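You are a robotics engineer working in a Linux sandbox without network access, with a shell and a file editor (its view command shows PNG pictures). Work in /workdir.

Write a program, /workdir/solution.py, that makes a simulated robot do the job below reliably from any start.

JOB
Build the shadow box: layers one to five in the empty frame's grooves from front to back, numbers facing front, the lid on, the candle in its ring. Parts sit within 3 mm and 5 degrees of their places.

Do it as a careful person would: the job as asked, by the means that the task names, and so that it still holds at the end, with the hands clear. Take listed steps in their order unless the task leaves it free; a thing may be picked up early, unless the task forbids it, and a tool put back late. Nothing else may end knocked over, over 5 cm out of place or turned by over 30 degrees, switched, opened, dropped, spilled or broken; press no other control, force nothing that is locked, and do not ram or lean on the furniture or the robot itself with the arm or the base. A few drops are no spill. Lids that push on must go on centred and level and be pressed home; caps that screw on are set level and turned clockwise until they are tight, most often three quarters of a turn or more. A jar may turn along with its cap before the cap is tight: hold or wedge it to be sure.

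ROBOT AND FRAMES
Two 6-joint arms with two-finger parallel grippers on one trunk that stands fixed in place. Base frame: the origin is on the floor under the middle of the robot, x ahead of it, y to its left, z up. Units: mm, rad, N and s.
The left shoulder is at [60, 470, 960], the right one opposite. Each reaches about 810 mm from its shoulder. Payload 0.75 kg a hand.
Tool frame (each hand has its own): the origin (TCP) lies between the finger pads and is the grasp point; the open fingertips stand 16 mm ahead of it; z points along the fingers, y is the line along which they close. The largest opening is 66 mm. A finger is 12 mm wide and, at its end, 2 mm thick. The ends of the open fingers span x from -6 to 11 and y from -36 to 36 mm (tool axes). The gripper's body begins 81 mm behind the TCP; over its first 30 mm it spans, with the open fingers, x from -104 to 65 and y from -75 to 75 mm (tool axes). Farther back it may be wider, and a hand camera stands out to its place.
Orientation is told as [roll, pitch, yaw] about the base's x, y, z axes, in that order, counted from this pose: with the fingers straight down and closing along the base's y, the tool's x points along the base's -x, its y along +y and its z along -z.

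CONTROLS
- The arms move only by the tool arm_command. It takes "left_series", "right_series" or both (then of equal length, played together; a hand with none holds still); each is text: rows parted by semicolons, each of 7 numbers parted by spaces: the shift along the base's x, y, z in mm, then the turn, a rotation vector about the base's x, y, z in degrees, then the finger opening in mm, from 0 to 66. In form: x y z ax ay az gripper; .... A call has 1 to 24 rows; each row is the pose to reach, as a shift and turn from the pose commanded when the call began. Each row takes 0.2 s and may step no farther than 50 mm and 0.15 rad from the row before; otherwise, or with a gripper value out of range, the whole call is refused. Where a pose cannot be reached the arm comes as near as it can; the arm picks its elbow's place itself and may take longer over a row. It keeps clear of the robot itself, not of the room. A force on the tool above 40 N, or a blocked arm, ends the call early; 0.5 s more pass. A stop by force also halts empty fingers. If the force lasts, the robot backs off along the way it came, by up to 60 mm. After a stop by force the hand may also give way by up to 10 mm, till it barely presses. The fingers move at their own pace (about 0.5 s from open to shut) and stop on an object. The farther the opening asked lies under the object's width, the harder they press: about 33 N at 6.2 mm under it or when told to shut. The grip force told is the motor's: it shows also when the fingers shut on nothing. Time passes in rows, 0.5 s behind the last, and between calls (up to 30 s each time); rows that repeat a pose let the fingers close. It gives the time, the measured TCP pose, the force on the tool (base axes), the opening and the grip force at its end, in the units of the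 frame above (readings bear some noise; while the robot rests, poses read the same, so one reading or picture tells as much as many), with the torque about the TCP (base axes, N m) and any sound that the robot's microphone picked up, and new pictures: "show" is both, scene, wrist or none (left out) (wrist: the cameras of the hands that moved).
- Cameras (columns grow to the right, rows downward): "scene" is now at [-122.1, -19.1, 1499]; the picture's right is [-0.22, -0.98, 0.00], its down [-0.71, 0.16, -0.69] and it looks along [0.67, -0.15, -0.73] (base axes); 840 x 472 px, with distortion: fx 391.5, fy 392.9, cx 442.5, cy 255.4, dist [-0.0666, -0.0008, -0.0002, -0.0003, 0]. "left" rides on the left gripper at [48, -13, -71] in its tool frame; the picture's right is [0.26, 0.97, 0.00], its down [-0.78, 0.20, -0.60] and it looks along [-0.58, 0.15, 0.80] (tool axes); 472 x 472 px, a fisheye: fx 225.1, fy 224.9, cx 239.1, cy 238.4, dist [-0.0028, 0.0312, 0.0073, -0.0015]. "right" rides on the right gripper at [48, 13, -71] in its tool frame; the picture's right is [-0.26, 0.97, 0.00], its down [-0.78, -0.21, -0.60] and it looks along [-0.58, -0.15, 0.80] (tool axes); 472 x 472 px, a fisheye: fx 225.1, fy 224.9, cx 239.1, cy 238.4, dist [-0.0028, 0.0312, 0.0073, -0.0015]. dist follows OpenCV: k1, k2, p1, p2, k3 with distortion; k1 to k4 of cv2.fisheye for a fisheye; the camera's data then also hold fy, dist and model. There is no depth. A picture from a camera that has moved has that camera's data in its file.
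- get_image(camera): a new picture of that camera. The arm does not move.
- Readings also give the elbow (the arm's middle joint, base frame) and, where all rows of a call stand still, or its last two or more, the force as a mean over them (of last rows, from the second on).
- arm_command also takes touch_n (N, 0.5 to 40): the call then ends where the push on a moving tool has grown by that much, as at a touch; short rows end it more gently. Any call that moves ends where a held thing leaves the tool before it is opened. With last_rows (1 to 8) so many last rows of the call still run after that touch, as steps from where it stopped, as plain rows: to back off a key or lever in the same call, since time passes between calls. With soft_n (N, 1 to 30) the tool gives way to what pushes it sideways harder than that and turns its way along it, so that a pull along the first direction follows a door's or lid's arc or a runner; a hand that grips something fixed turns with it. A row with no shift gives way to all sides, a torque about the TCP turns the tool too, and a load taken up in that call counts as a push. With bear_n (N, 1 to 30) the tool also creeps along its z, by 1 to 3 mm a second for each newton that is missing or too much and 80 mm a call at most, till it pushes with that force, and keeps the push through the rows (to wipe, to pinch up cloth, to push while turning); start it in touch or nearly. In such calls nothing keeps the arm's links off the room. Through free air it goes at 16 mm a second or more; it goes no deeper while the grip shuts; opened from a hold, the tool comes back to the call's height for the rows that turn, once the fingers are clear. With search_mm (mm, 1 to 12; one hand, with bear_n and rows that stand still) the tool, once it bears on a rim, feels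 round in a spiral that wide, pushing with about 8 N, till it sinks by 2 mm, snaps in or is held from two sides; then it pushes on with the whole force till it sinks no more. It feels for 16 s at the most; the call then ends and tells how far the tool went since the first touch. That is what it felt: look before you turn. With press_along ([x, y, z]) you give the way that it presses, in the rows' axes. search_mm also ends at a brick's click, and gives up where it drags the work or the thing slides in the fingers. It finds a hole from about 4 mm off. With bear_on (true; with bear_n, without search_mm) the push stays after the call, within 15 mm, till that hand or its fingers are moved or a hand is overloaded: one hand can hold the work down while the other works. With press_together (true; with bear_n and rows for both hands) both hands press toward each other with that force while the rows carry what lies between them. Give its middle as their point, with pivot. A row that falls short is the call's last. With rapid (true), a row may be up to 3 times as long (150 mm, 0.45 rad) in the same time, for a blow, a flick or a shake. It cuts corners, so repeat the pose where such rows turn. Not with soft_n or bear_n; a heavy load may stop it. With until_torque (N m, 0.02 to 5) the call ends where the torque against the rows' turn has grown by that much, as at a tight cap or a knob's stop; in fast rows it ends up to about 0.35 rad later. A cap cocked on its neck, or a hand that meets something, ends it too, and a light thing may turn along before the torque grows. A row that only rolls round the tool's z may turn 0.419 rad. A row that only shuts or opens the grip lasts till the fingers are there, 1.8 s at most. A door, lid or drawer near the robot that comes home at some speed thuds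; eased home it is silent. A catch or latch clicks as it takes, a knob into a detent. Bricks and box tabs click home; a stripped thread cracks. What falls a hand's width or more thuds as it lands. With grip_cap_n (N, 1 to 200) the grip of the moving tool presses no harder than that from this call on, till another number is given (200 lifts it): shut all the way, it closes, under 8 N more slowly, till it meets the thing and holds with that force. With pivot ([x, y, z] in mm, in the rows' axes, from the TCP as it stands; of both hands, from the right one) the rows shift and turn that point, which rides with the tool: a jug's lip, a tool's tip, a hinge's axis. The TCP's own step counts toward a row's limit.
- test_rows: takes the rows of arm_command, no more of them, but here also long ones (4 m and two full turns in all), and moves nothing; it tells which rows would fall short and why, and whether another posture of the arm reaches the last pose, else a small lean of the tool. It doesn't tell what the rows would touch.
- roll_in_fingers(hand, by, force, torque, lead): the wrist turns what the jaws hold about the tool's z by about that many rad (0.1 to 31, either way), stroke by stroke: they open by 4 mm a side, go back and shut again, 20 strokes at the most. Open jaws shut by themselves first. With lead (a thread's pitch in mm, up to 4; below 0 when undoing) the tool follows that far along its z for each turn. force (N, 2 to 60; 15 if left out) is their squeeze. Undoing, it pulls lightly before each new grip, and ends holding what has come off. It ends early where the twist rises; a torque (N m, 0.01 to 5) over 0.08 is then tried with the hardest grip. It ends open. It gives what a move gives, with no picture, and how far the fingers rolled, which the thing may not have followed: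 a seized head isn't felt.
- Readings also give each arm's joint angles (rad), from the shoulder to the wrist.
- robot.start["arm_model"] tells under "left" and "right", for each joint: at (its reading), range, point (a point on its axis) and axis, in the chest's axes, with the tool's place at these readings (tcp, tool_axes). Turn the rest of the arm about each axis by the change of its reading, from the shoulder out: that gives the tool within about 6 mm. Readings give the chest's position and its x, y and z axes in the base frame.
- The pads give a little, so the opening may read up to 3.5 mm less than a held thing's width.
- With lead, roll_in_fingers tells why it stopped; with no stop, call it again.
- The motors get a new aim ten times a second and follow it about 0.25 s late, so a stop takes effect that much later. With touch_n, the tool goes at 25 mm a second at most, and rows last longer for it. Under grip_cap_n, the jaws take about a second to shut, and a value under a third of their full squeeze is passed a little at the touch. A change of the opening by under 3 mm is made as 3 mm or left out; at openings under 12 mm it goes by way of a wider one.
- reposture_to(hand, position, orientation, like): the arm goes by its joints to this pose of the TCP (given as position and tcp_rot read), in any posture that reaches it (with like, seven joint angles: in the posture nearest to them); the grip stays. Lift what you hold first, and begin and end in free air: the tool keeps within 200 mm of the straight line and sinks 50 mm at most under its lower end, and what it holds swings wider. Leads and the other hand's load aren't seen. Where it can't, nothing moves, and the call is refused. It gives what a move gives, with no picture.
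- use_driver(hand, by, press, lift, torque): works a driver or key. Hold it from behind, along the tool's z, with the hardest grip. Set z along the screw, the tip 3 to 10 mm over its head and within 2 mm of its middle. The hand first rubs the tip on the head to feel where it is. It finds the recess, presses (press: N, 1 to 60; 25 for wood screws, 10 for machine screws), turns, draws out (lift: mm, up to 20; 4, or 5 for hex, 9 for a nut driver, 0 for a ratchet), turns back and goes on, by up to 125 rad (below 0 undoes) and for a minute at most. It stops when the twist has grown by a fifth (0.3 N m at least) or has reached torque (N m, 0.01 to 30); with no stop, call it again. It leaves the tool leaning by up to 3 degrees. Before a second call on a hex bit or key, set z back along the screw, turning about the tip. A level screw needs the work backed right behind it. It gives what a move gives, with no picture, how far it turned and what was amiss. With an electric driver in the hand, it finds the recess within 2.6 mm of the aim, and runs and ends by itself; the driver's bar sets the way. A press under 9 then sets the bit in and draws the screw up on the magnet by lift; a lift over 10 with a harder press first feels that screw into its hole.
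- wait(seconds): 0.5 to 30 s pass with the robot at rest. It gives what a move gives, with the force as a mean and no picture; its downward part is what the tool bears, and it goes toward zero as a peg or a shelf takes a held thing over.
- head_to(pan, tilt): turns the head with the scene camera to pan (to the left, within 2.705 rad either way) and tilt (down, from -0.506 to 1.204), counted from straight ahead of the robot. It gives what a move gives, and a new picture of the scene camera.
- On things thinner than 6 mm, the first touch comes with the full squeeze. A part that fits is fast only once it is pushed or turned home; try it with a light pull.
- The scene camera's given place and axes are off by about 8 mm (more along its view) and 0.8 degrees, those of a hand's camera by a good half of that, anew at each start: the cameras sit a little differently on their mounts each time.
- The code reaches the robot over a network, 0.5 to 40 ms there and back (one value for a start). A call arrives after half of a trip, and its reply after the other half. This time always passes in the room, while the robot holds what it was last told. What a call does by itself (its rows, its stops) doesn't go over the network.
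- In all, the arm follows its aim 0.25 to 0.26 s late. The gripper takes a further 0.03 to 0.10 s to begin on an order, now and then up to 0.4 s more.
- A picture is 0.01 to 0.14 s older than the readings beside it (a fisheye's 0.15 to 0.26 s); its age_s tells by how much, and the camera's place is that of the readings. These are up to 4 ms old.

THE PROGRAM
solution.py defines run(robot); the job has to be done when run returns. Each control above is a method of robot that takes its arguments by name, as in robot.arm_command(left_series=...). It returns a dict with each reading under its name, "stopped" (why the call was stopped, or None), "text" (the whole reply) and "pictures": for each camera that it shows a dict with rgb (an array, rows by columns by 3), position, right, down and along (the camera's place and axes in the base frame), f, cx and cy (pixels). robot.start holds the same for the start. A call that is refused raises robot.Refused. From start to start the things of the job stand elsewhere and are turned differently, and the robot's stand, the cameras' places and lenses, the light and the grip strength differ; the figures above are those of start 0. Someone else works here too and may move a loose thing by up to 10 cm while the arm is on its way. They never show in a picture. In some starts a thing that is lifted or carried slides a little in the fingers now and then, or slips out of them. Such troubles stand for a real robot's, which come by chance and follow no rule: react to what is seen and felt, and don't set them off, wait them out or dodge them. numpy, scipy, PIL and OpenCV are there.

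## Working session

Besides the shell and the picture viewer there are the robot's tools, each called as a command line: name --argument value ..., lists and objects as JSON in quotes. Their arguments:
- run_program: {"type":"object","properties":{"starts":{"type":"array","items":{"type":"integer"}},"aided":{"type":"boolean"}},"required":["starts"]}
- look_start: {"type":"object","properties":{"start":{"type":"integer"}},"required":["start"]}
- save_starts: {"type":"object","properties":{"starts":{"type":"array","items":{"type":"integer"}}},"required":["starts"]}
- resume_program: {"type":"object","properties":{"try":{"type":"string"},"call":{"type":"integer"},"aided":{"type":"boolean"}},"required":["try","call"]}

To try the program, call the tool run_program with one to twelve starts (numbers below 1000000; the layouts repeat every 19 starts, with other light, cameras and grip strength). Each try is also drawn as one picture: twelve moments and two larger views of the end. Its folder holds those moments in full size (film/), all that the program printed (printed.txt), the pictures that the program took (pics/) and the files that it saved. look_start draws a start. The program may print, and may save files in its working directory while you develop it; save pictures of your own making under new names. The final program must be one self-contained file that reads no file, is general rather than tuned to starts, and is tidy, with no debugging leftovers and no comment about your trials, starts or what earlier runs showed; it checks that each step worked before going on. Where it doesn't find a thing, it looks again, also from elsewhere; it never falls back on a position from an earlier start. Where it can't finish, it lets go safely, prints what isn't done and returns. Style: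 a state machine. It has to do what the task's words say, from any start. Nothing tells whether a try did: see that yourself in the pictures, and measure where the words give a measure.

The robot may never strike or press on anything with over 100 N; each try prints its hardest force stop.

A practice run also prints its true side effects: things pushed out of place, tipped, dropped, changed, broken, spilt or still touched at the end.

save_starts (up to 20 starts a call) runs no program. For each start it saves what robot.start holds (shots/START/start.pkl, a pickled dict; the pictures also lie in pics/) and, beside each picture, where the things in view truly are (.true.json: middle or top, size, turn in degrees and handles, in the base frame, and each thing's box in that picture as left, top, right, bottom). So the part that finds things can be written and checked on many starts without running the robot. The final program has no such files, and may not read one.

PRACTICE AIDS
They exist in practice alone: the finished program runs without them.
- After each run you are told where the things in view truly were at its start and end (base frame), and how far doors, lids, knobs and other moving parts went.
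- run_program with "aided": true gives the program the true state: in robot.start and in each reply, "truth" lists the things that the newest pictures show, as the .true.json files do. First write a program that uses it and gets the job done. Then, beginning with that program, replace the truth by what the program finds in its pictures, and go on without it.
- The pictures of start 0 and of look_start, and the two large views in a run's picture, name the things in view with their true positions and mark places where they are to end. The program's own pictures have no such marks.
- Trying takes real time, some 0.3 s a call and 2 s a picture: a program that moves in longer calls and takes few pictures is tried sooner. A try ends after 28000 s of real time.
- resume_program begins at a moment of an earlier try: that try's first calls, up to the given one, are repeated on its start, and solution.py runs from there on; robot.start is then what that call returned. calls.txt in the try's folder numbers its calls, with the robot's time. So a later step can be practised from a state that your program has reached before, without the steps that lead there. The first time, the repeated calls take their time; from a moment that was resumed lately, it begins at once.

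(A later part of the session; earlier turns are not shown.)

```bash
cd /workdir && cat src/30_vision.py
```

```text
# ---------------------------------------------------------------- seeing

GOOD_FIT = 0.4


def hue_of(colours):
    return unit(colours + 12).astype(np.float32)


class View:
    """One picture, its lens, and where its camera is believed to be."""

    def __init__(self, picture):
        self.rgb = np.asarray(picture["rgb"], np.float32)
        self.focal = np.array([picture["f"], picture.get("fy", picture["f"])], float)
        self.centre = np.array([picture["cx"], picture["cy"]], float)
        self.dist = np.asarray(picture.get("dist", np.zeros(5)), float)
        self.fisheye = picture.get("model") == "fisheye"
        axes = np.array([picture["right"], picture["down"], picture["along"]], float).T
        self.pose = pose(picture["position"], Rotation.from_matrix(axes).as_matrix())
        pale = self.rgb.min(2)
        white = np.median(self.rgb[pale >= 0.8 * np.percentile(pale, 97)], axis=0) + 1
        self.brightness, self.tint = white.mean(), white / white.mean()
        self._slopes, self._likeness = {}, {}

    def _bend(self, t):
        k, t2 = self.dist, t * t
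        if self.fisheye:
            return t * (1 + t2 * (k[0] + t2 * (k[1] + t2 * (k[2] + t2 * k[3]))))
        return t * (1 + t2 * (k[0] + t2 * (k[1] + t2 * k[4])))

    def project(self, points):
        local = apply(inverse(self.pose), points)
        radius = np.hypot(local[..., 0], local[..., 1]) + 1e-9
        angle = np.minimum(np.arctan2(radius, local[..., 2]), 1.5 if self.fisheye else 1.05)
        scale = self._bend(angle if self.fisheye else np.tan(angle)) / radius
        return local[..., :2] * scale[..., None] * self.focal + self.centre

    def rays(self, pixels):
        flat = (np.asarray(pixels, float) - self.centre) / self.focal
        radius = np.linalg.norm(flat, axis=-1) + 1e-12
        t = radius.copy()
        for _ in range(10):
            t += radius - self._bend(t)
        angle = t if self.fisheye else np.arctan(t)
        local = np.concatenate([flat * (np.sin(angle) / radius)[..., None], np.cos(angle)[..., None]], -1)
        return local @ self.pose[:3, :3].T

    def inside(self, pixels, margin=4):
        size = np.array(self.rgb.shape[1::-1])
        within = np.all((pixels >= margin) & (pixels <= size - 1 - margin), axis=-1)
        if self.fisheye:
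            within &= np.linalg.norm(pixels - self.centre, axis=-1) < 1.16 * self.focal[0] - margin
        return within

    def sample(self, pixels):
        pixels = np.asarray(pixels, np.float32)
        return cv2.remap(self.rgb, pixels[..., 0], pixels[..., 1], cv2.INTER_CUBIC, borderMode=cv2.BORDER_REPLICATE)

    def nearest(self, image, pixels):
        at = np.clip(np.rint(pixels).astype(int), 0, np.array(self.rgb.shape[1::-1]) - 1)
        return image[at[..., 1], at[..., 0]]

    def slopes(self, blur):
        if blur not in self._slopes:
            soft = cv2.GaussianBlur(self.rgb, (0, 0), blur)
            self._slopes[blur] = np.concatenate([cv2.Sobel(soft, -1, 1, 0), cv2.Sobel(soft, -1, 0, 1)], 2) * blur / 8
        return self._slopes[blur]

    @cached_property
    def balanced(self):
        """The picture with the white of the bench set to a fixed grey."""
        return cv2.GaussianBlur(self.rgb, (0, 0), 0.7) * 210 / (self.brightness * self.tint)

    @cached_property
    def hues(self):
        return hue_of(self.balanced)

    def _nearness(self, colour):
        paint = np.array(colour, np.float32)
        light = np.clip(self.balanced @ paint / (paint @ paint), 0.5, 1.25)
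        miss = np.linalg.norm(self.balanced - light[..., None] * paint, axis=2)
        return np.exp(-0.5 * (miss / (0.06 * np.linalg.norm(self.balanced, axis=2) + 5)) ** 2)

    def likeness(self, colour):
        """How well each pixel passes for a colour, in light or shade, rather than for the background (0 to 1)."""
        if colour not in self._likeness:
            backgrounds = (WHITE, TEAL, GREY)
            if colour == ANY_LAYER:
                own = np.max([self.likeness(one) for one in (WALNUT, *LAYER_COLOURS.values())], axis=0)
            else:
                own = self._nearness(colour)
            if colour not in backgrounds + (ANY_LAYER,):
                own *= np.minimum(1, own / (np.max([self.likeness(one) for one in backgrounds], axis=0) + 1e-3))
            self._likeness[colour] = own
        return self._likeness[colour]

    def colour_share(self, colour, points):
        """The mean likeness at points in space; the last axis but one runs over the points."""
        return self.nearest(self.likeness(colour), self.project(points)).mean(-1)


def cast(scene, origin, rays, shrink=0.0):
    """Distance, shaded colour and index of the body that each ray meets first."""
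    distance, colour, index = np.full(len(rays), np.inf), np.zeros((len(rays), 3)), np.full(len(rays), -1)
    for number, body in enumerate(scene):
        axes = body.pose[:3, :3]
        start, local = (origin - body.pose[:3, 3]) @ axes, rays @ axes
        some = np.flatnonzero(body.shape.may_meet(start, local))
        if len(some):
            far, paint, normal = body.shape.cast(start, local[some], shrink)
            nearer = far < distance[some]
            shade = 0.62 + 0.38 * np.clip(normal[nearer] @ axes[2], -0.5, 1)
            some = some[nearer]
            distance[some], colour[some], index[some] = far[nearer], paint[nearer] * shade[:, None], number
    return distance, colour, index


class Outline:
    """Points on the visible edges of some bodies, each with the colour step expected across it."""

    def __init__(self, view, scene, bodies, spacing=2.5):
        eye = view.pose[:3, 3]
        edges = np.concatenate([np.concatenate([apply(b.pose, b.shape.edges[:, :2]),
                                                b.shape.edges[:, 2:] @ b.pose[:3, :3].T], 1) for b in bodies])
        facing = np.einsum("nij,nj->ni", edges[:, 2:], eye - edges[:, 0]) > 0
        smooth = np.einsum("ni,ni->n", edges[:, 2], edges[:, 3]) > 0.9
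        numbers = np.flatnonzero(np.where(smooth, facing[:, 0] != facing[:, 1], facing.any(1)))
        sights = unit(edges[numbers, :2] - eye)
        counts = np.maximum(1, np.linalg.norm(sights[:, 1] - sights[:, 0], axis=1) * view.focal[0] // spacing)
        numbers = np.repeat(numbers, counts.astype(int))
        share = np.concatenate([np.zeros(0)] + [(np.arange(n) + 0.5) / n for n in counts])
        run = edges[numbers, 1] - edges[numbers, 0]
        points = edges[numbers, 0] + share[:, None] * run
        pixels = view.project(points)
        tangent = unit(view.project(points + 0.1 * unit(run)) - pixels)
        normals = np.stack([-tangent[:, 1], tangent[:, 0]], 1)
        depth = np.linalg.norm(points - eye, axis=1)
        keep = np.flatnonzero(view.inside(pixels))
        keep = keep[cast(scene, eye, unit(points[keep] - eye), 0.02)[0] > depth[keep] - 0.2]
        colours, distances, met = map(np.array, zip(*[
            self._expected(view, scene, pixels[keep] + offset * normals[keep], depth[keep])
            for offset in (-1.8, -0.3, 0.3, 1.8)]))
        own, behind = np.isin(met, [scene.index(body) for body in bodies]), np.abs(distances - depth[keep])
        ahead = np.where(own[1] == own[2], behind[2] < behind[1], own[2])
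        foot = (own[1] != own[2]) & (np.where(ahead, behind[1], behind[2]) < 2)  # where it stands, in its own shadow
        colours[foot & ~own] *= 0.65
        for unknown, known in ((0, 2), (1, 2), (2, 1), (3, 1)):
            blank = np.isnan(colours[unknown, :, 0])
            colours[unknown, blank] = np.maximum(colours[known, blank].mean(1, keepdims=True), 70)
        ratios = np.diff(np.log(colours + 10), axis=0)
        steps = np.linalg.norm(ratios, axis=2)
        clean = (steps[1] > 0.2) & (steps[0] < 0.15) & (steps[2] < 0.15)
        keep = keep[clean]
        self.view, self.bodies = view, bodies
        self.points, self.pixels, self.normals = points[keep], pixels[keep], normals[keep]
        self.step = unit(colours[2, clean] - colours[1, clean])
        self.slack = np.hypot(1, 0.5 * view.focal[0] / depth[keep])  # near by, the model's own errors show
        contrast = np.maximum(ratios[1].std(1) / 0.12, (np.abs(ratios[1].mean(1)) - 0.5) / 0.4)
        self.sureness = np.clip(contrast * ~foot, 0.25, 1)[clean]  # shadows and mere shading may hide an edge
        self.inward = np.where(ahead[clean, None], 2.0, -2.0) * self.normals
        self.hues = hue_of(np.where(ahead[:, None], colours[2], colours[1])[clean])

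    @staticmethod
    def _expected(view, scene, pixels, depth):
        distance, colour, index = cast(scene, view.pose[:3, 3], view.rays(pixels))
        colour *= 1 - 0.2 * np.clip((distance - depth) / 40, 0, 1)[:, None]
        colour[index < 0] = np.nan
        return colour, distance, index

    def belongs(self, pixels, some=slice(None)):
        """Whether the colour just inside each of the pixels is the body's own (0 to 1)."""
        seen = self.view.nearest(self.view.hues, pixels + self.inward[some])
        return np.minimum(1, 1.4 * np.exp((np.einsum("knc,nc->kn", seen, self.hues[some]) - 1) / 0.12 ** 2))

    def measure(self, reach):
        """How far across each point the matching edge lies in the picture, and how clear it is (0 to 1)."""
        offsets = np.arange(-reach - 1.5, reach + 1.51, 0.5)
        line = self.pixels[:, None] + offsets[:, None] * self.normals[:, None]
        tangent = np.stack([self.normals[:, 1], -self.normals[:, 0]], 1)[:, None]
        profile = sum(self.view.sample(line + k * tangent) for k in (-1, 0, 1)) / 3
        rise = profile[:, 4:] + profile[:, 3:-1] - profile[:, 1:-3] - profile[:, :-4]
        match = np.einsum("nkc,nc->nk", rise, self.step)
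        offsets = offsets[3:-3]
        before, here, after = match[:, :-2], match[:, 1:-1], match[:, 2:]
        likeness = np.clip(here / (np.linalg.norm(rise[:, 1:-1], axis=2) + 1e-6), 0, 1)
        own = self.belongs(line[:, 3:-3].transpose(1, 0, 2)).T
        merit = np.sqrt(np.maximum(here, 0)) * likeness * own * np.exp(-0.5 * (offsets / reach) ** 2)
        merit *= (here >= before) & (here > after)
        best = (np.arange(len(merit)), merit.argmax(1))
        shift = np.clip((before[best] - after[best]) / np.minimum(before[best] - 2 * here[best] + after[best], -1e-6),
                        -1, 1)
        return offsets[best[1]] + shift / 4, (merit[best] > 0) * own[best] * np.clip((here[best] - 8) / 25, 0, 1)


class Freedom:
    """A small unknown motion that some bodies and cameras share, in the axes of a reference pose.

    spread holds its likely size: three turns, then three shifts.  Steps are counted in spreads.
    """

    def __init__(self, movers, reference, spread):
        self.movers, self.reference, self.spread = movers, reference.copy(), np.asarray(spread, float)
        self.taken = np.zeros(6)

    def move(self, step):
        twist = step * self.spread
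        motion = self.reference @ pose(twist[3:], twist[:3]) @ inverse(self.reference)
        for mover in self.movers:
            mover.pose = motion @ mover.pose
        self.reference, self.taken = motion @ self.reference, self.taken + step

    def sense(self, outline):
        """1 if it moves what is outlined, -1 if it moves the camera, 0 if both or neither."""
        return (outline.bodies[0] in self.movers) - (outline.view in self.movers)

    def pixels(self, outline, steps, some=slice(None)):
        """Where an outline's points would be seen after each of the steps."""
        twists = steps * self.spread * abs(self.sense(outline))
        turns, shifts = Rotation.from_rotvec(twists[:, :3]).as_matrix(), twists[:, None, 3:]
        local = apply(inverse(self.reference), outline.points[some])
        moved = (local - shifts) @ turns if self.sense(outline) < 0 else local @ turns.transpose(0, 2, 1) + shifts
        return outline.view.project(apply(self.reference, moved))


class Fit:
    """Lays bodies onto pictures by way of some freedoms.  A sight is a view and bodies in it that move as one."""

    def __init__(self, scene, sights, freedoms):
        self.scene, self.sights, self.freedoms = scene, sights, freedoms
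        self.start = self.end = [(mover, mover.pose) for freedom in freedoms for mover in freedom.movers]
        self.points, self.hits = np.zeros((2, len(sights), 2, 2))  # summed over the directions across the edges

    @property
    def quality(self):
        return self.quality_of(range(len(self.sights)))

    def quality_of(self, sights):
        """The share of the outline points of some sights that lie on an edge in the picture."""
        return np.trace(self.hits[sights].sum(0)) / max(self.count_of(sights), 1)

    def weakest_of(self, sights):
        """That share for the direction in which it is least; it is low for a box that has slid along itself."""
        prior = 5 * np.eye(2)
        return eigvalsh(self.hits[sights].sum(0) + self.quality_of(sights) * prior, self.points[sights].sum(0) + prior)[0]

    def count_of(self, sights):
        return np.trace(self.points[sights].sum(0))

    @property
    def evidence(self):
        """How many outline points lie on an edge in the pictures."""
        return np.trace(self.hits.sum(0))

    def _outlines(self):
        outlines = {number: Outline(view, self.scene, bodies) for number, (view, bodies) in enumerate(self.sights)}
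        return {number: outline for number, outline in outlines.items() if len(outline.points) >= 8}

    def _match(self, outline, steps, blur):
        some = np.linspace(0, len(outline.points) - 1, int(min(len(outline.points), 6 * len(outline.points) ** 0.5)))
        some, view = some.astype(int), outline.view
        weights = (outline.normals[some, :, None] * outline.step[some, None]).reshape(-1, 6).astype(np.float32)
        pixels = self.freedoms[0].pixels(outline, steps, some)
        match = np.einsum("knc,nc->kn", view.nearest(view.slopes(blur), pixels), weights)
        return np.clip(match / 14, -0.3, 1) * (0.3 + 0.7 * outline.belongs(pixels, some))

    def search(self, tries=500):
        """A wide random search over the first freedom, for when the bodies may be many pixels off."""
        random, freedom = np.random.default_rng(0), self.freedoms[0]
        for blur, width in ((3.0, 1.0), (1.8, 0.35), (1.2, 0.15)):
            outlines = [outline for outline in self._outlines().values() if freedom.sense(outline)]
            best = np.zeros((1, 6))
            for narrowing in (1.0, 0.5, 0.3, 0.15) if outlines else ():
                steps = np.vstack([best, random.choice(best, tries) + random.normal(size=(tries, 6)) * width * narrowing])
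                score = np.hstack([self._match(outline, steps, blur) for outline in outlines]).mean(1)
                best = steps[np.argsort(0.003 * ((freedom.taken + steps) ** 2).sum(1) - score)[:12]]
            freedom.move(best[0])
        return self

    def _slope(self, outline):
        probes = np.eye(6) * 1e-3
        return np.hstack([np.einsum("knc,nc->nk", freedom.pixels(outline, probes) - outline.pixels, outline.normals)
                          for freedom in self.freedoms]) * 1e3

    def refine(self, reaches=(3, 2, 1.5)):
        """Robust least squares, over all freedoms, on the edges within so many pixels of the outlines."""
        for reach in reaches:
            outlines = self._outlines()
            self.points[:] = self.hits[:] = 0
            if not outlines:
                break
            offset, weight, slack, sureness = np.hstack([(*outline.measure(reach), outline.slack, outline.sureness)
                                                         for outline in outlines.values()])
            slope = np.vstack([self._slope(outline) for outline in outlines.values()]) / slack[:, None]
            offset /= slack
            taken, miss = np.concatenate([freedom.taken for freedom in self.freedoms]), offset
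            for scale in reach * np.array([0.8, 0.5, 0.3, 0.25, 0.25]):
                trust = weight / (1 + (miss / scale) ** 2) ** 1.5 / 0.6 ** 2
                step = np.linalg.solve(slope.T @ (slope * trust[:, None]) + np.eye(len(taken)),
                                       slope.T @ (trust * offset) - taken)
                miss = offset - slope @ step
            for freedom, own in zip(self.freedoms, step.reshape(-1, 6)):
                freedom.move(own)
            owner = np.concatenate([np.full(len(outline.points), number) for number, outline in outlines.items()])
            normals = np.vstack([outline.normals for outline in outlines.values()])
            across = np.einsum("n,ni,nj->nij", sureness, normals, normals)
            np.add.at(self.points, owner, across)
            np.add.at(self.hits, owner, across * ((np.abs(miss) < 0.75) * np.minimum(2 * weight, 1))[:, None, None])
        return self

    def undo(self):
        self.end = [(mover, mover.pose) for mover, _ in self.start]
        for mover, start in self.start:
            mover.pose = start
        return self

    def redo(self):
        for mover, end in self.end:
            mover.pose = end
        return self


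def best_of(attempt, ways):
    """Tries a fit in several ways and keeps the best; a later way has to be clearly better than an earlier one."""
    fits = [attempt(way).undo() for way in ways]
    return fits[np.argmax([fit.quality - 0.02 * rank for rank, fit in enumerate(fits)])].redo()


class Stencil:
    """Points on a shape and just beside it, as seen from one side, with the colours that belong there."""

    def __init__(self, view, shape, place):
        eye = apply(inverse(place), view.pose[:3, 3])
        rays = unit(np.random.default_rng(0).uniform(shape.low - 12, shape.high + 12, (1200, 3)) - eye)
        distance, colours, _ = shape.cast(eye, rays)
        around = shape.cast(eye, rays, -10.0)[0]
        around[np.isfinite(shape.cast(eye, rays, -2.5)[0])] = np.inf
        palette, counts = np.unique(colours[np.isfinite(distance)], axis=0, return_counts=True)
        patches = [(np.where((colours == colour).all(1), distance, np.inf), colour, weight)
                   for colour, weight in zip(palette, np.sqrt(counts) / np.sqrt(counts).sum())]
        self.view, self.groups = view, []
        for depth, colour, weight in patches + [(around, palette[counts.argmax()], -0.7)]:
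            some = np.flatnonzero(np.isfinite(depth))[:int(6 + 70 * abs(weight))]
            if len(some):
                self.groups.append((eye + rays[some] * depth[some, None], tuple(colour), weight))

    def score(self, places):
        axes, shifts = places[:, :3, :3].transpose(0, 2, 1), places[:, None, :3, 3]
        return sum(weight * self.view.colour_share(colour, points @ axes + shifts)
                   for points, colour, weight in self.groups)


def likely_places(view, shape, region, rest=np.eye(4)):
    """Places at the mat's height that suit a shape by colour, with their scores, the best first.

    region is a middle and half the sides of a rectangle; rest tells how the shape stands or lies.
    """
    random, eye, found = np.random.default_rng(0), view.pose[:3, 3], []
    middle, sides = np.asarray(region, float)

    def places(spots):
        result = np.tile(np.eye(4), (len(spots), 1, 1))
        result[:, :3, :3] = Rotation.from_rotvec(spots[:, 2:] * UP).as_matrix()
        result[:, :2, 3], result[:, 2, 3] = spots[:, :2], MAT_TOP
        return result @ rest

    for aspect in np.arange(24) * np.pi / 12:
        stencil = Stencil(view, shape, places(np.array([[eye[0] + np.hypot(*(middle - eye[:2])), eye[1], aspect]]))[0])
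        points, colour, _ = max(stencil.groups, key=lambda group: group[2])
        pixels = np.argwhere(view.likeness(colour) > 0.5)[:, ::-1]
        if not len(pixels):
            continue
        rays, points = view.rays(random.choice(pixels, 6000)), apply(rest, random.choice(points, 6000))
        yaws = aspect + np.arctan2(rays[:, 1], rays[:, 0])
        spots = eye + rays * (MAT_TOP + points[:, 2:] - eye[2]) / np.minimum(rays[:, 2:], -0.01)
        spots -= Rotation.from_rotvec(yaws[:, None] * UP).apply(points)
        spots[:, 2] = yaws
        spots = spots[np.all(np.abs(spots[:, :2] - middle) < sides, axis=1)][:500]
        if not len(spots):
            continue
        for width in (12, 6, 3, 1.5):
            spots = spots[np.argsort(-stencil.score(places(spots)))[:10]]
            spots = np.vstack([spots, random.choice(spots, 120) + random.normal(size=(120, 3)) * width * [1, 1, 0.008]])
        scores = stencil.score(places(spots))
        found.append((scores.max(), places(spots)[scores.argmax()]))
    return sorted(found, key=lambda entry: -entry[0])
```

```bash
cd /workdir && cat src/40_arm.py src/50_bench.py
```

```text
# ---------------------------------------------------------------- the arms' build

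UPPER_ARM, UPPER_BEND, FOREARM, WRIST_TO_TCP = 306.0, 0.197, 300.0, 199.7
JOINT_LOW = np.array([-3.05, -1.81, 0.04, -3.05, -1.83, -3.05])
JOINT_HIGH = np.array([3.05, 1.22, 3.10, 3.05, 2.19, 3.05])
WRIST_TO_TOOL = np.array([[0.0, 0, 1], [0, 1, 0], [-1, 0, 0]])
TOOL_DOWN = np.diag([-1.0, 1.0, -1.0])


def shoulder(hand):
    return np.array([60.0, 470.0 * SIDE[hand], 960.0])


def forearm_axes(joints):
    return Rotation.from_euler("ZY", np.stack([joints[..., 0], joints[..., 1] + joints[..., 2] - np.pi / 2], -1))


def elbow_of(hand, joints):
    swing, lift = joints[..., 0], joints[..., 1] + UPPER_BEND
    way = np.stack([np.sin(lift) * np.cos(swing), np.sin(lift) * np.sin(swing), np.cos(lift)], -1)
    return shoulder(hand) + UPPER_ARM * way


def tool_of(hand, joints):
    """The tool pose for six joint angles, all counted as on the right arm."""
    forearm = forearm_axes(joints)
    axes = (forearm * Rotation.from_euler("XYX", joints[3:])).as_matrix() @ WRIST_TO_TOOL
    return pose(elbow_of(hand, joints) + forearm.apply([FOREARM, 0, 0]) + WRIST_TO_TCP * axes[:, 2], axes)


def joints_of(hand, tools):
    """Joint angles for tool poses, and how far each wrist centre then is from the shoulder."""
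    reach = tools[..., :3, 3] - WRIST_TO_TCP * tools[..., :3, 2] - shoulder(hand)
    stretch = np.linalg.norm(reach, axis=-1)
    bend = np.arccos(np.clip((stretch ** 2 - UPPER_ARM ** 2 - FOREARM ** 2) / (2 * UPPER_ARM * FOREARM), -1, 1))
    lift = np.arccos(reach[..., 2] / stretch) - np.arctan2(FOREARM * np.sin(bend), UPPER_ARM + FOREARM * np.cos(bend))
    arm = np.stack([np.arctan2(reach[..., 1], reach[..., 0]), lift - UPPER_BEND, bend + UPPER_BEND], -1)
    wrist = forearm_axes(arm).inv() * Rotation.from_matrix(tools[..., :3, :3] @ WRIST_TO_TOOL.T)
    return np.concatenate([arm, wrist.as_euler("XYX")], -1), stretch


def limbs(hand, tool, width):
    """The bodies of an arm, from the fingers to the elbow."""
    joints = joints_of(hand, tool)[0]
    return gripper(tool, width) + [Body(FOREARM_SHAPE, pose(elbow_of(hand, joints), forearm_axes(joints).as_matrix()))]


class Trouble(Exception):
    """A step did not work out."""


class Arm:
    """One arm.  Its readings are put right by joint offsets that are learnt from pictures."""

    # Each joint has to travel this far to get over its friction and play.
    RUN_UP = np.array([0.025, 0.05, 0.05, 0.04, 0.035, 0.035])
    # This much is lost to friction before the joints turn back from a descent.
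    SLACK = np.array([0, -0.026, -0.008, 0, 0.003, 0])

    def __init__(self, robot, hand):
        self.robot, self.hand = robot, hand
        self.offsets, self.calibrated, self.located = np.zeros(9), False, False
        self.doubt = np.diag([0.012] * 3 + [0.045] * 3 + [8.0] * 3) ** 2
        self.note(robot.start)
        self.aim, self.opening = self.reading, min(66.0, self.width)
        first = View(robot.start["pictures"][hand])
        self.mount, self.tints = inverse(self.reading) @ first.pose, [first.tint]

    def note(self, reply):
        axes = Rotation.from_euler("xyz", reply[self.hand + "_tcp_rot"]).as_matrix() @ TOOL_DOWN
        self.reading = pose(reply[self.hand + "_position"], axes)
        self.width, self.push = reply[self.hand + "_grip_width"], reply[self.hand + "_contact_force"][2]

    def _tool(self, offsets):
        return pose(offsets[6:]) @ tool_of(self.hand, joints_of(self.hand, self.reading)[0] + offsets[:6])

    @property
    def tool(self):
        return self._tool(self.offsets)

    @property
    def empty(self):
        """Whether fingers that were told to shut have nothing between them."""
        return self.width < 0.1

    def bodies(self):
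        return limbs(self.hand, self.tool, self.width)

    def strain(self, tools):
        """How near tool poses bring the arm to its limits: 0 at ease, 1 close to a limit, infinite beyond."""
        joints, stretch = joints_of(self.hand, pose(-self.offsets[6:]) @ tools)
        room = np.minimum(joints - JOINT_LOW, JOINT_HIGH - joints).min(-1)
        nearness = np.max([(stretch - 520) / 65, (330 - stretch) / 90, (0.45 - room) / 0.33,
                           (0.55 - joints[..., 4]) / 0.33], axis=0)
        return np.where(nearness > 1.2, np.inf, np.maximum(nearness, 0) ** 2)

    def learn(self, tool):
        """One Kalman step on the offsets, from the tool pose that a picture showed."""
        def miss(offsets):
            guess = self._tool(offsets)
            return np.concatenate([tool[:3, 3] - guess[:3, 3], turn_of(tool @ inverse(guess))])

        self.doubt = self.doubt + np.diag([0.003] * 6 + [1.2] * 3) ** 2
        slope = np.array([miss(self.offsets) - miss(self.offsets + step) for step in np.eye(9) * 1e-4]).T * 1e4
        gain = self.doubt @ slope.T @ inverse(slope @ self.doubt @ slope.T + np.diag([0.1] * 3 + [0.0005] * 3) ** 2)
        for _ in range(2):
            self.offsets = self.offsets + gain @ miss(self.offsets)
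        self.doubt, self.located = self.doubt - gain @ slope @ self.doubt, True

    def _send(self, rows, **options):
        text = ";".join(" ".join(f"{value:.3f}" for value in (*row, self.opening)) for row in rows)
        reply = self.robot.arm_command(**{self.hand + "_series": text}, **options)
        self.note(reply)
        return reply["stopped"]

    def move(self, path, pace=25.0, gain=1.0):
        """Leads the tool through poses at up to pace mm a row (one figure, or one for each leg).

        gain is the share that is made good of how far the last move fell short.
        """
        joints = joints_of(self.hand, pose(-self.offsets[6:]) @ np.array(path))[0] - self.offsets[:6]
        corners = [blend(self.aim, self.reading, gain)] + [tool_of(self.hand, angles) for angles in joints]
        aims = []
        for start, end, step in zip(corners, corners[1:], np.broadcast_to(pace, len(joints))):
            way = max(np.linalg.norm(end[:3, 3] - start[:3, 3]), 300 * np.linalg.norm(turn_of(end @ inverse(start))))
            aims += [blend(start, end, share) for share in np.linspace(0, 1, 2 + int(way / step))[1:]]
        aims.append(aims[-1])
        self.aim = corners[0]
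        for first in range(0, len(aims), 24):
            batch = aims[first:first + 24]
            stopped = self._send([(*(aim[:3, 3] - self.aim[:3, 3]), *turn_of(aim @ inverse(self.aim)) / DEG)
                                  for aim in batch])
            self.aim = batch[-1]
            if stopped or np.linalg.norm(self.reading[:3, 3] - self.aim[:3, 3]) > 45:
                self.aim = self.reading
                raise Trouble(f"the {self.hand} arm stopped: {stopped or 'it fell short'}")
            if self.opening == 0 and self.empty:
                raise Trouble("it has slipped out of the fingers")

    def rise(self, height):
        """Goes straight up from the end of a descent, gently at first."""
        joints = joints_of(self.hand, np.array([lifted(self.tool, step) for step in (0, min(height, 20), height)]))[0]
        self.move([tool_of(self.hand, angles + self.SLACK) for angles in joints], [14, 7, 15])

    def _swing(self, tool, run_up, room):
        """The poses that lead to the top of a descent so that every joint has had its run-up, as far as there is room."""
        above = lifted(tool, run_up)
        there, here, beyond = joints_of(self.hand, np.array([above, tool, lifted(tool, -30)]))[0]
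        extra, needed = np.zeros(6), min(8.0, room(above) - 1)

        def swung(angles):
            one = tool_of(self.hand, there + angles)
            return lifted(one, max(0.0, above[2, 3] - one[2, 3]))

        for joint, wanted in enumerate(self.RUN_UP):
            likely = -1 if there[joint] - beyond[joint] < -0.006 else 1
            for side in (likely, -likely):
                trial = extra.copy()
                trial[joint] = side * np.clip(wanted - side * (there[joint] - here[joint]), 0, wanted)
                if room(swung(trial)) >= needed:
                    extra = trial
                    break
        rise = lifted(self.tool, max(0.0, above[2, 3] - self.tool[2, 3]))
        return [rise] + [swung(share * extra) for share in (1, 1, 0.7, 0.45, 0.28, 0.15, 0.05)]

    def home_in(self, tool, run_up, room, is_there):
        """Comes straight down to a pose again and again, each time the same way so that friction repeats.

        It ends when is_there accepts the tool's pose; room tells how far a tool pose is from all obstacles.
        """
        descent = [lifted(tool, height) for height in (run_up, 8, 4, 2, 0, 0)]
        for attempt in range(12):
            swing = self._swing(tool, run_up, room)
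            self.move(swing + descent, [14] * len(swing) + [7] * len(descent), 1.0 if attempt < 2 else 0.5)
            if self.push > 8:
                raise Trouble(f"the {self.hand} hand has met something")
            if is_there(self.tool):
                return

    def grip(self, opening):
        self.opening = opening
        self._send([np.zeros(6)] * 2)

    def look(self):
        view = View(self.robot.get_image(camera=self.hand)["pictures"][self.hand])
        self.tints.append(view.tint)
        view.pose, view.tint = self.tool @ self.mount, np.median(self.tints, axis=0)
        return view

    def calibrate(self):
        """Finds from the fingertips in the picture how the camera sits on the hand, if that is not known yet."""
        if self.calibrated or self.opening < 66:
            return
        view, tool = self.look(), self.tool
        tips = [Body(FINGER_TIPS[side], tool @ pose([0, side * self.width / 2, 0])) for side in (1, -1)]
        fit = Fit(tips, [(view, tips)], [Freedom([view], view.pose, (0.006, 0.006, 0.006, 3, 3, 6))])
        if fit.search().refine().quality > 0.6:
            self.mount, self.calibrated = inverse(tool) @ view.pose, True


# ---------------------------------------------------------------- what is where

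SHAPES = {"mat": MAT, "sample": SAMPLE, "frame": FRAME, "lid": LID, "candle": CANDLE, "holder": HOLDER, **LAYERS}
STANDING = ("mat", "sample", "frame", "lid", "candle", "holder")
WHOLE_BENCH = ((400, 0), (260, 680))
ON_THE_MAT = (0.0002, 0.0002, 0.01, 2.5, 2.5, 0.05)
NUDGED = (0.0002, 0.0002, 0.06, 8.0, 8.0, 0.05)
IN_A_SLOT = (0.04, 0.001, 0.004, 0.8, 0.4, 0.1)


def title(name):
    return f"layer {name}" if name in LAYERS else f"the {name}"


def in_slot(holder, y, reversed_, lean=0.0):
    return holder @ pose([0, y, SLOT_FLOOR], [lean, 0, 0]) @ pose(turn=np.pi * reversed_ * UP)


class Bench:
    """The things as last seen, and which of them stand in the holder or on the frame."""

    def __init__(self):
        self.things, self.support, self.platform = {}, {}, Body(PLATFORM, pose())

    def group(self, name):
        return [self.things[member] for member in self.members(name)]

    def bodies(self, but=()):
        return [body for body in self.things.values() if body not in but] + [self.platform]

    def standing(self):
        """The names of the things that stand on the mat by themselves, and of the mat."""
        return [name for name in self.things if name not in self.support]

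    def members(self, name):
        """The name of the thing that carries this one, followed by those of all that it carries."""
        root = self.support.get(name, name)
        return [root] + [part for part, under in self.support.items() if under == root]

    def forget(self, name):
        del self.things[name], self.support[name]

    def register(self, view, riders, hiding, spread, roots):
        """Puts a camera and some things right by each other, and tells how well each of them fits the picture.

        riders are bodies that move with the camera; hiding are others that may be in the way.
        """
        freedoms, sights, owners = [Freedom([view] + riders, view.pose, spread)], [], []
        for root in roots:
            group, shown = self.group(root), self._shown(root)
            freedoms.append(Freedom(group, pose(group[0].middle), ON_THE_MAT))
            freedoms += [Freedom([layer], layer.pose, IN_A_SLOT) for layer in group[1:] if root == "holder"]
            sights += [(view, [body]) for body in shown]
            owners += [root] * len(shown)
        fit = Fit(self.bodies() + riders + hiding, sights, freedoms)
        fit.search().refine((4, 3))
        for root in roots:
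            if root != "mat":
                self._follow(view, root, fit.scene)
        fit.refine((2, 1.5))
        own = {root: [owner == root for owner in owners] for root in roots}
        return fit, {root: fit.weakest_of(own[root]) for root in roots if fit.count_of(own[root]) >= 25}

    def _shown(self, root):
        """The bodies by which a thing is known in a picture; layers inside the frame are too dark for that."""
        return [self.things[name] for name in self.members(root) if root != "frame" or name not in LAYERS]

    def _follow(self, view, name, scene):
        """Moves a thing that fits a picture poorly to a place near by, if it fits better there."""
        group, sights = self.group(name), [(view, self._shown(name))]
        before = Fit(scene, sights, [Freedom(group, pose(group[0].middle), ON_THE_MAT)])
        if before.refine((2,)).quality < 0.8:
            fit = Fit(scene, sights, [Freedom(group, pose(group[0].middle), NUDGED)])
            if fit.search(300).refine((3, 2)).quality < before.quality + 0.05:
                fit.undo()

    def update(self, view, riders, hiding, spread, wanted):
        """Checks in an overview that things stand where they did, looks for those that don't, and lists the missing."""
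        qualities = self.register(view, riders, hiding, spread, self.standing())[1] if self.things else {}
        doubtful = [name for name in wanted if qualities.get(name, 0) < GOOD_FIT]
        return [name for name in doubtful if not self.find(view, name, riders + hiding)]

    def face_layers(self, view, hiding):
        """Finds for each layer in the holder which way it faces and leans, by its outline and its white label."""
        for number in self.members("holder")[1:]:
            layer, start, guesses = self.things[number], self.things[number].pose, []
            label = [(tab_place(number) + x, 0, z) for x in (-6.5, 6.5) for z in range(94, 110, 2)]
            for turn in (0, np.pi):
                layer.pose = start @ pose(turn=turn * UP)
                fit = Fit(self.bodies() + hiding, [(view, [layer])], [Freedom([layer], layer.pose, IN_A_SLOT)])
                quality = fit.search(100).refine().quality
                colour = WHITE if apply(inverse(layer.pose), view.pose[:3, 3])[1] < 0 else LAYER_COLOURS[number]
                guesses.append((quality + view.colour_share(colour, apply(layer.pose, label)), layer.pose))
            layer.pose = max(guesses, key=lambda guess: guess[0])[1]

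    def find(self, view, name, hiding):
        """Looks for a thing, with all that it carries, anywhere at first and later near where it was."""
        known = name in self.things
        group = self.group(name) if known else [Body(SHAPES[name], pose())]
        others = self.bodies(but=group) + hiding
        if known:
            shape = merged(group)
            places = likely_places(view, shape, (group[0].pose[:2, 3], (170, 170)))
            guesses = [(score, Body(shape, place)) for score, place in places[:5]]
        elif name == "holder":
            guesses = [self._filled_holder(view, place) for _, place in likely_places(view, FULL_HOLDER, WHOLE_BENCH)[:12]]
            guesses = sorted(guesses, key=lambda guess: -guess[0])[:4]
        else:
            guesses = [(score, Body(SHAPES[name], place))
                       for score, place in likely_places(view, SHAPES[name], WHOLE_BENCH)[:5]]
        best, best_merit = None, 0.0
        for score, body in guesses:
            freedom = Freedom([body], pose(body.middle), (0.004, 0.004, 0.05, 4, 4, 4))
            fit = Fit(others + [body], [(view, [body])], [freedom])
            quality = fit.search(300).refine().quality
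            if quality > GOOD_FIT and score > 0.25 and quality + score > best_merit:
                best, best_merit = body, quality + score
        if best is None:
            return False
        motion = self._levelled(view, best) @ inverse(group[0].pose)
        for body in group:
            body.pose = motion @ body.pose
        self.things[name] = group[0]
        if not known and name == "holder":
            for number, y in self._slots(view, best.pose)[1].items():
                self.things[number] = Body(LAYERS[number], self._facing(view, group[0].pose, y))
                self.support[number] = "holder"
        return True

    @staticmethod
    def _levelled(view, body):
        """The pose on the mat that looks most like the body's pose from this camera."""
        sight = body.middle - view.pose[:3, 3]
        place = body.pose[:3, 3] + sight * (MAT_TOP - body.pose[2, 3]) / sight[2]
        return pose(place, yaw_of(body.pose) * UP)

    @staticmethod
    def _facing(view, holder, y):
        return in_slot(holder, y, apply(inverse(holder), view.pose[:3, 3])[1] > 0)

    @staticmethod
    def _slots(view, holder):
        """Tells by the colours of their top bars which layer stands in which slot, and how well that fits."""
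        bar = [(x, 0, z) for x in range(-50, 51, 5) for z in (82, 86)]
        bars = np.array([[apply(in_slot(holder, y, False, lean * DEG), bar) for lean in range(-6, 7, 2)]
                         for y in SLOT_PLACES])
        shares = np.array([view.colour_share(colour, bars).max(1) for colour in LAYER_COLOURS.values()])
        rows, slots = linear_sum_assignment(-shares)
        return shares[rows, slots].mean(), {number: SLOT_PLACES[slot] for number, slot in zip(LAYER_COLOURS, slots)}

    def _filled_holder(self, view, place):
        score, slots = self._slots(view, place)
        layers = [Body(LAYERS[number], self._facing(view, place, y)) for number, y in slots.items()]
        return score, Body(merged([Body(HOLDER, place)] + layers), place)
```

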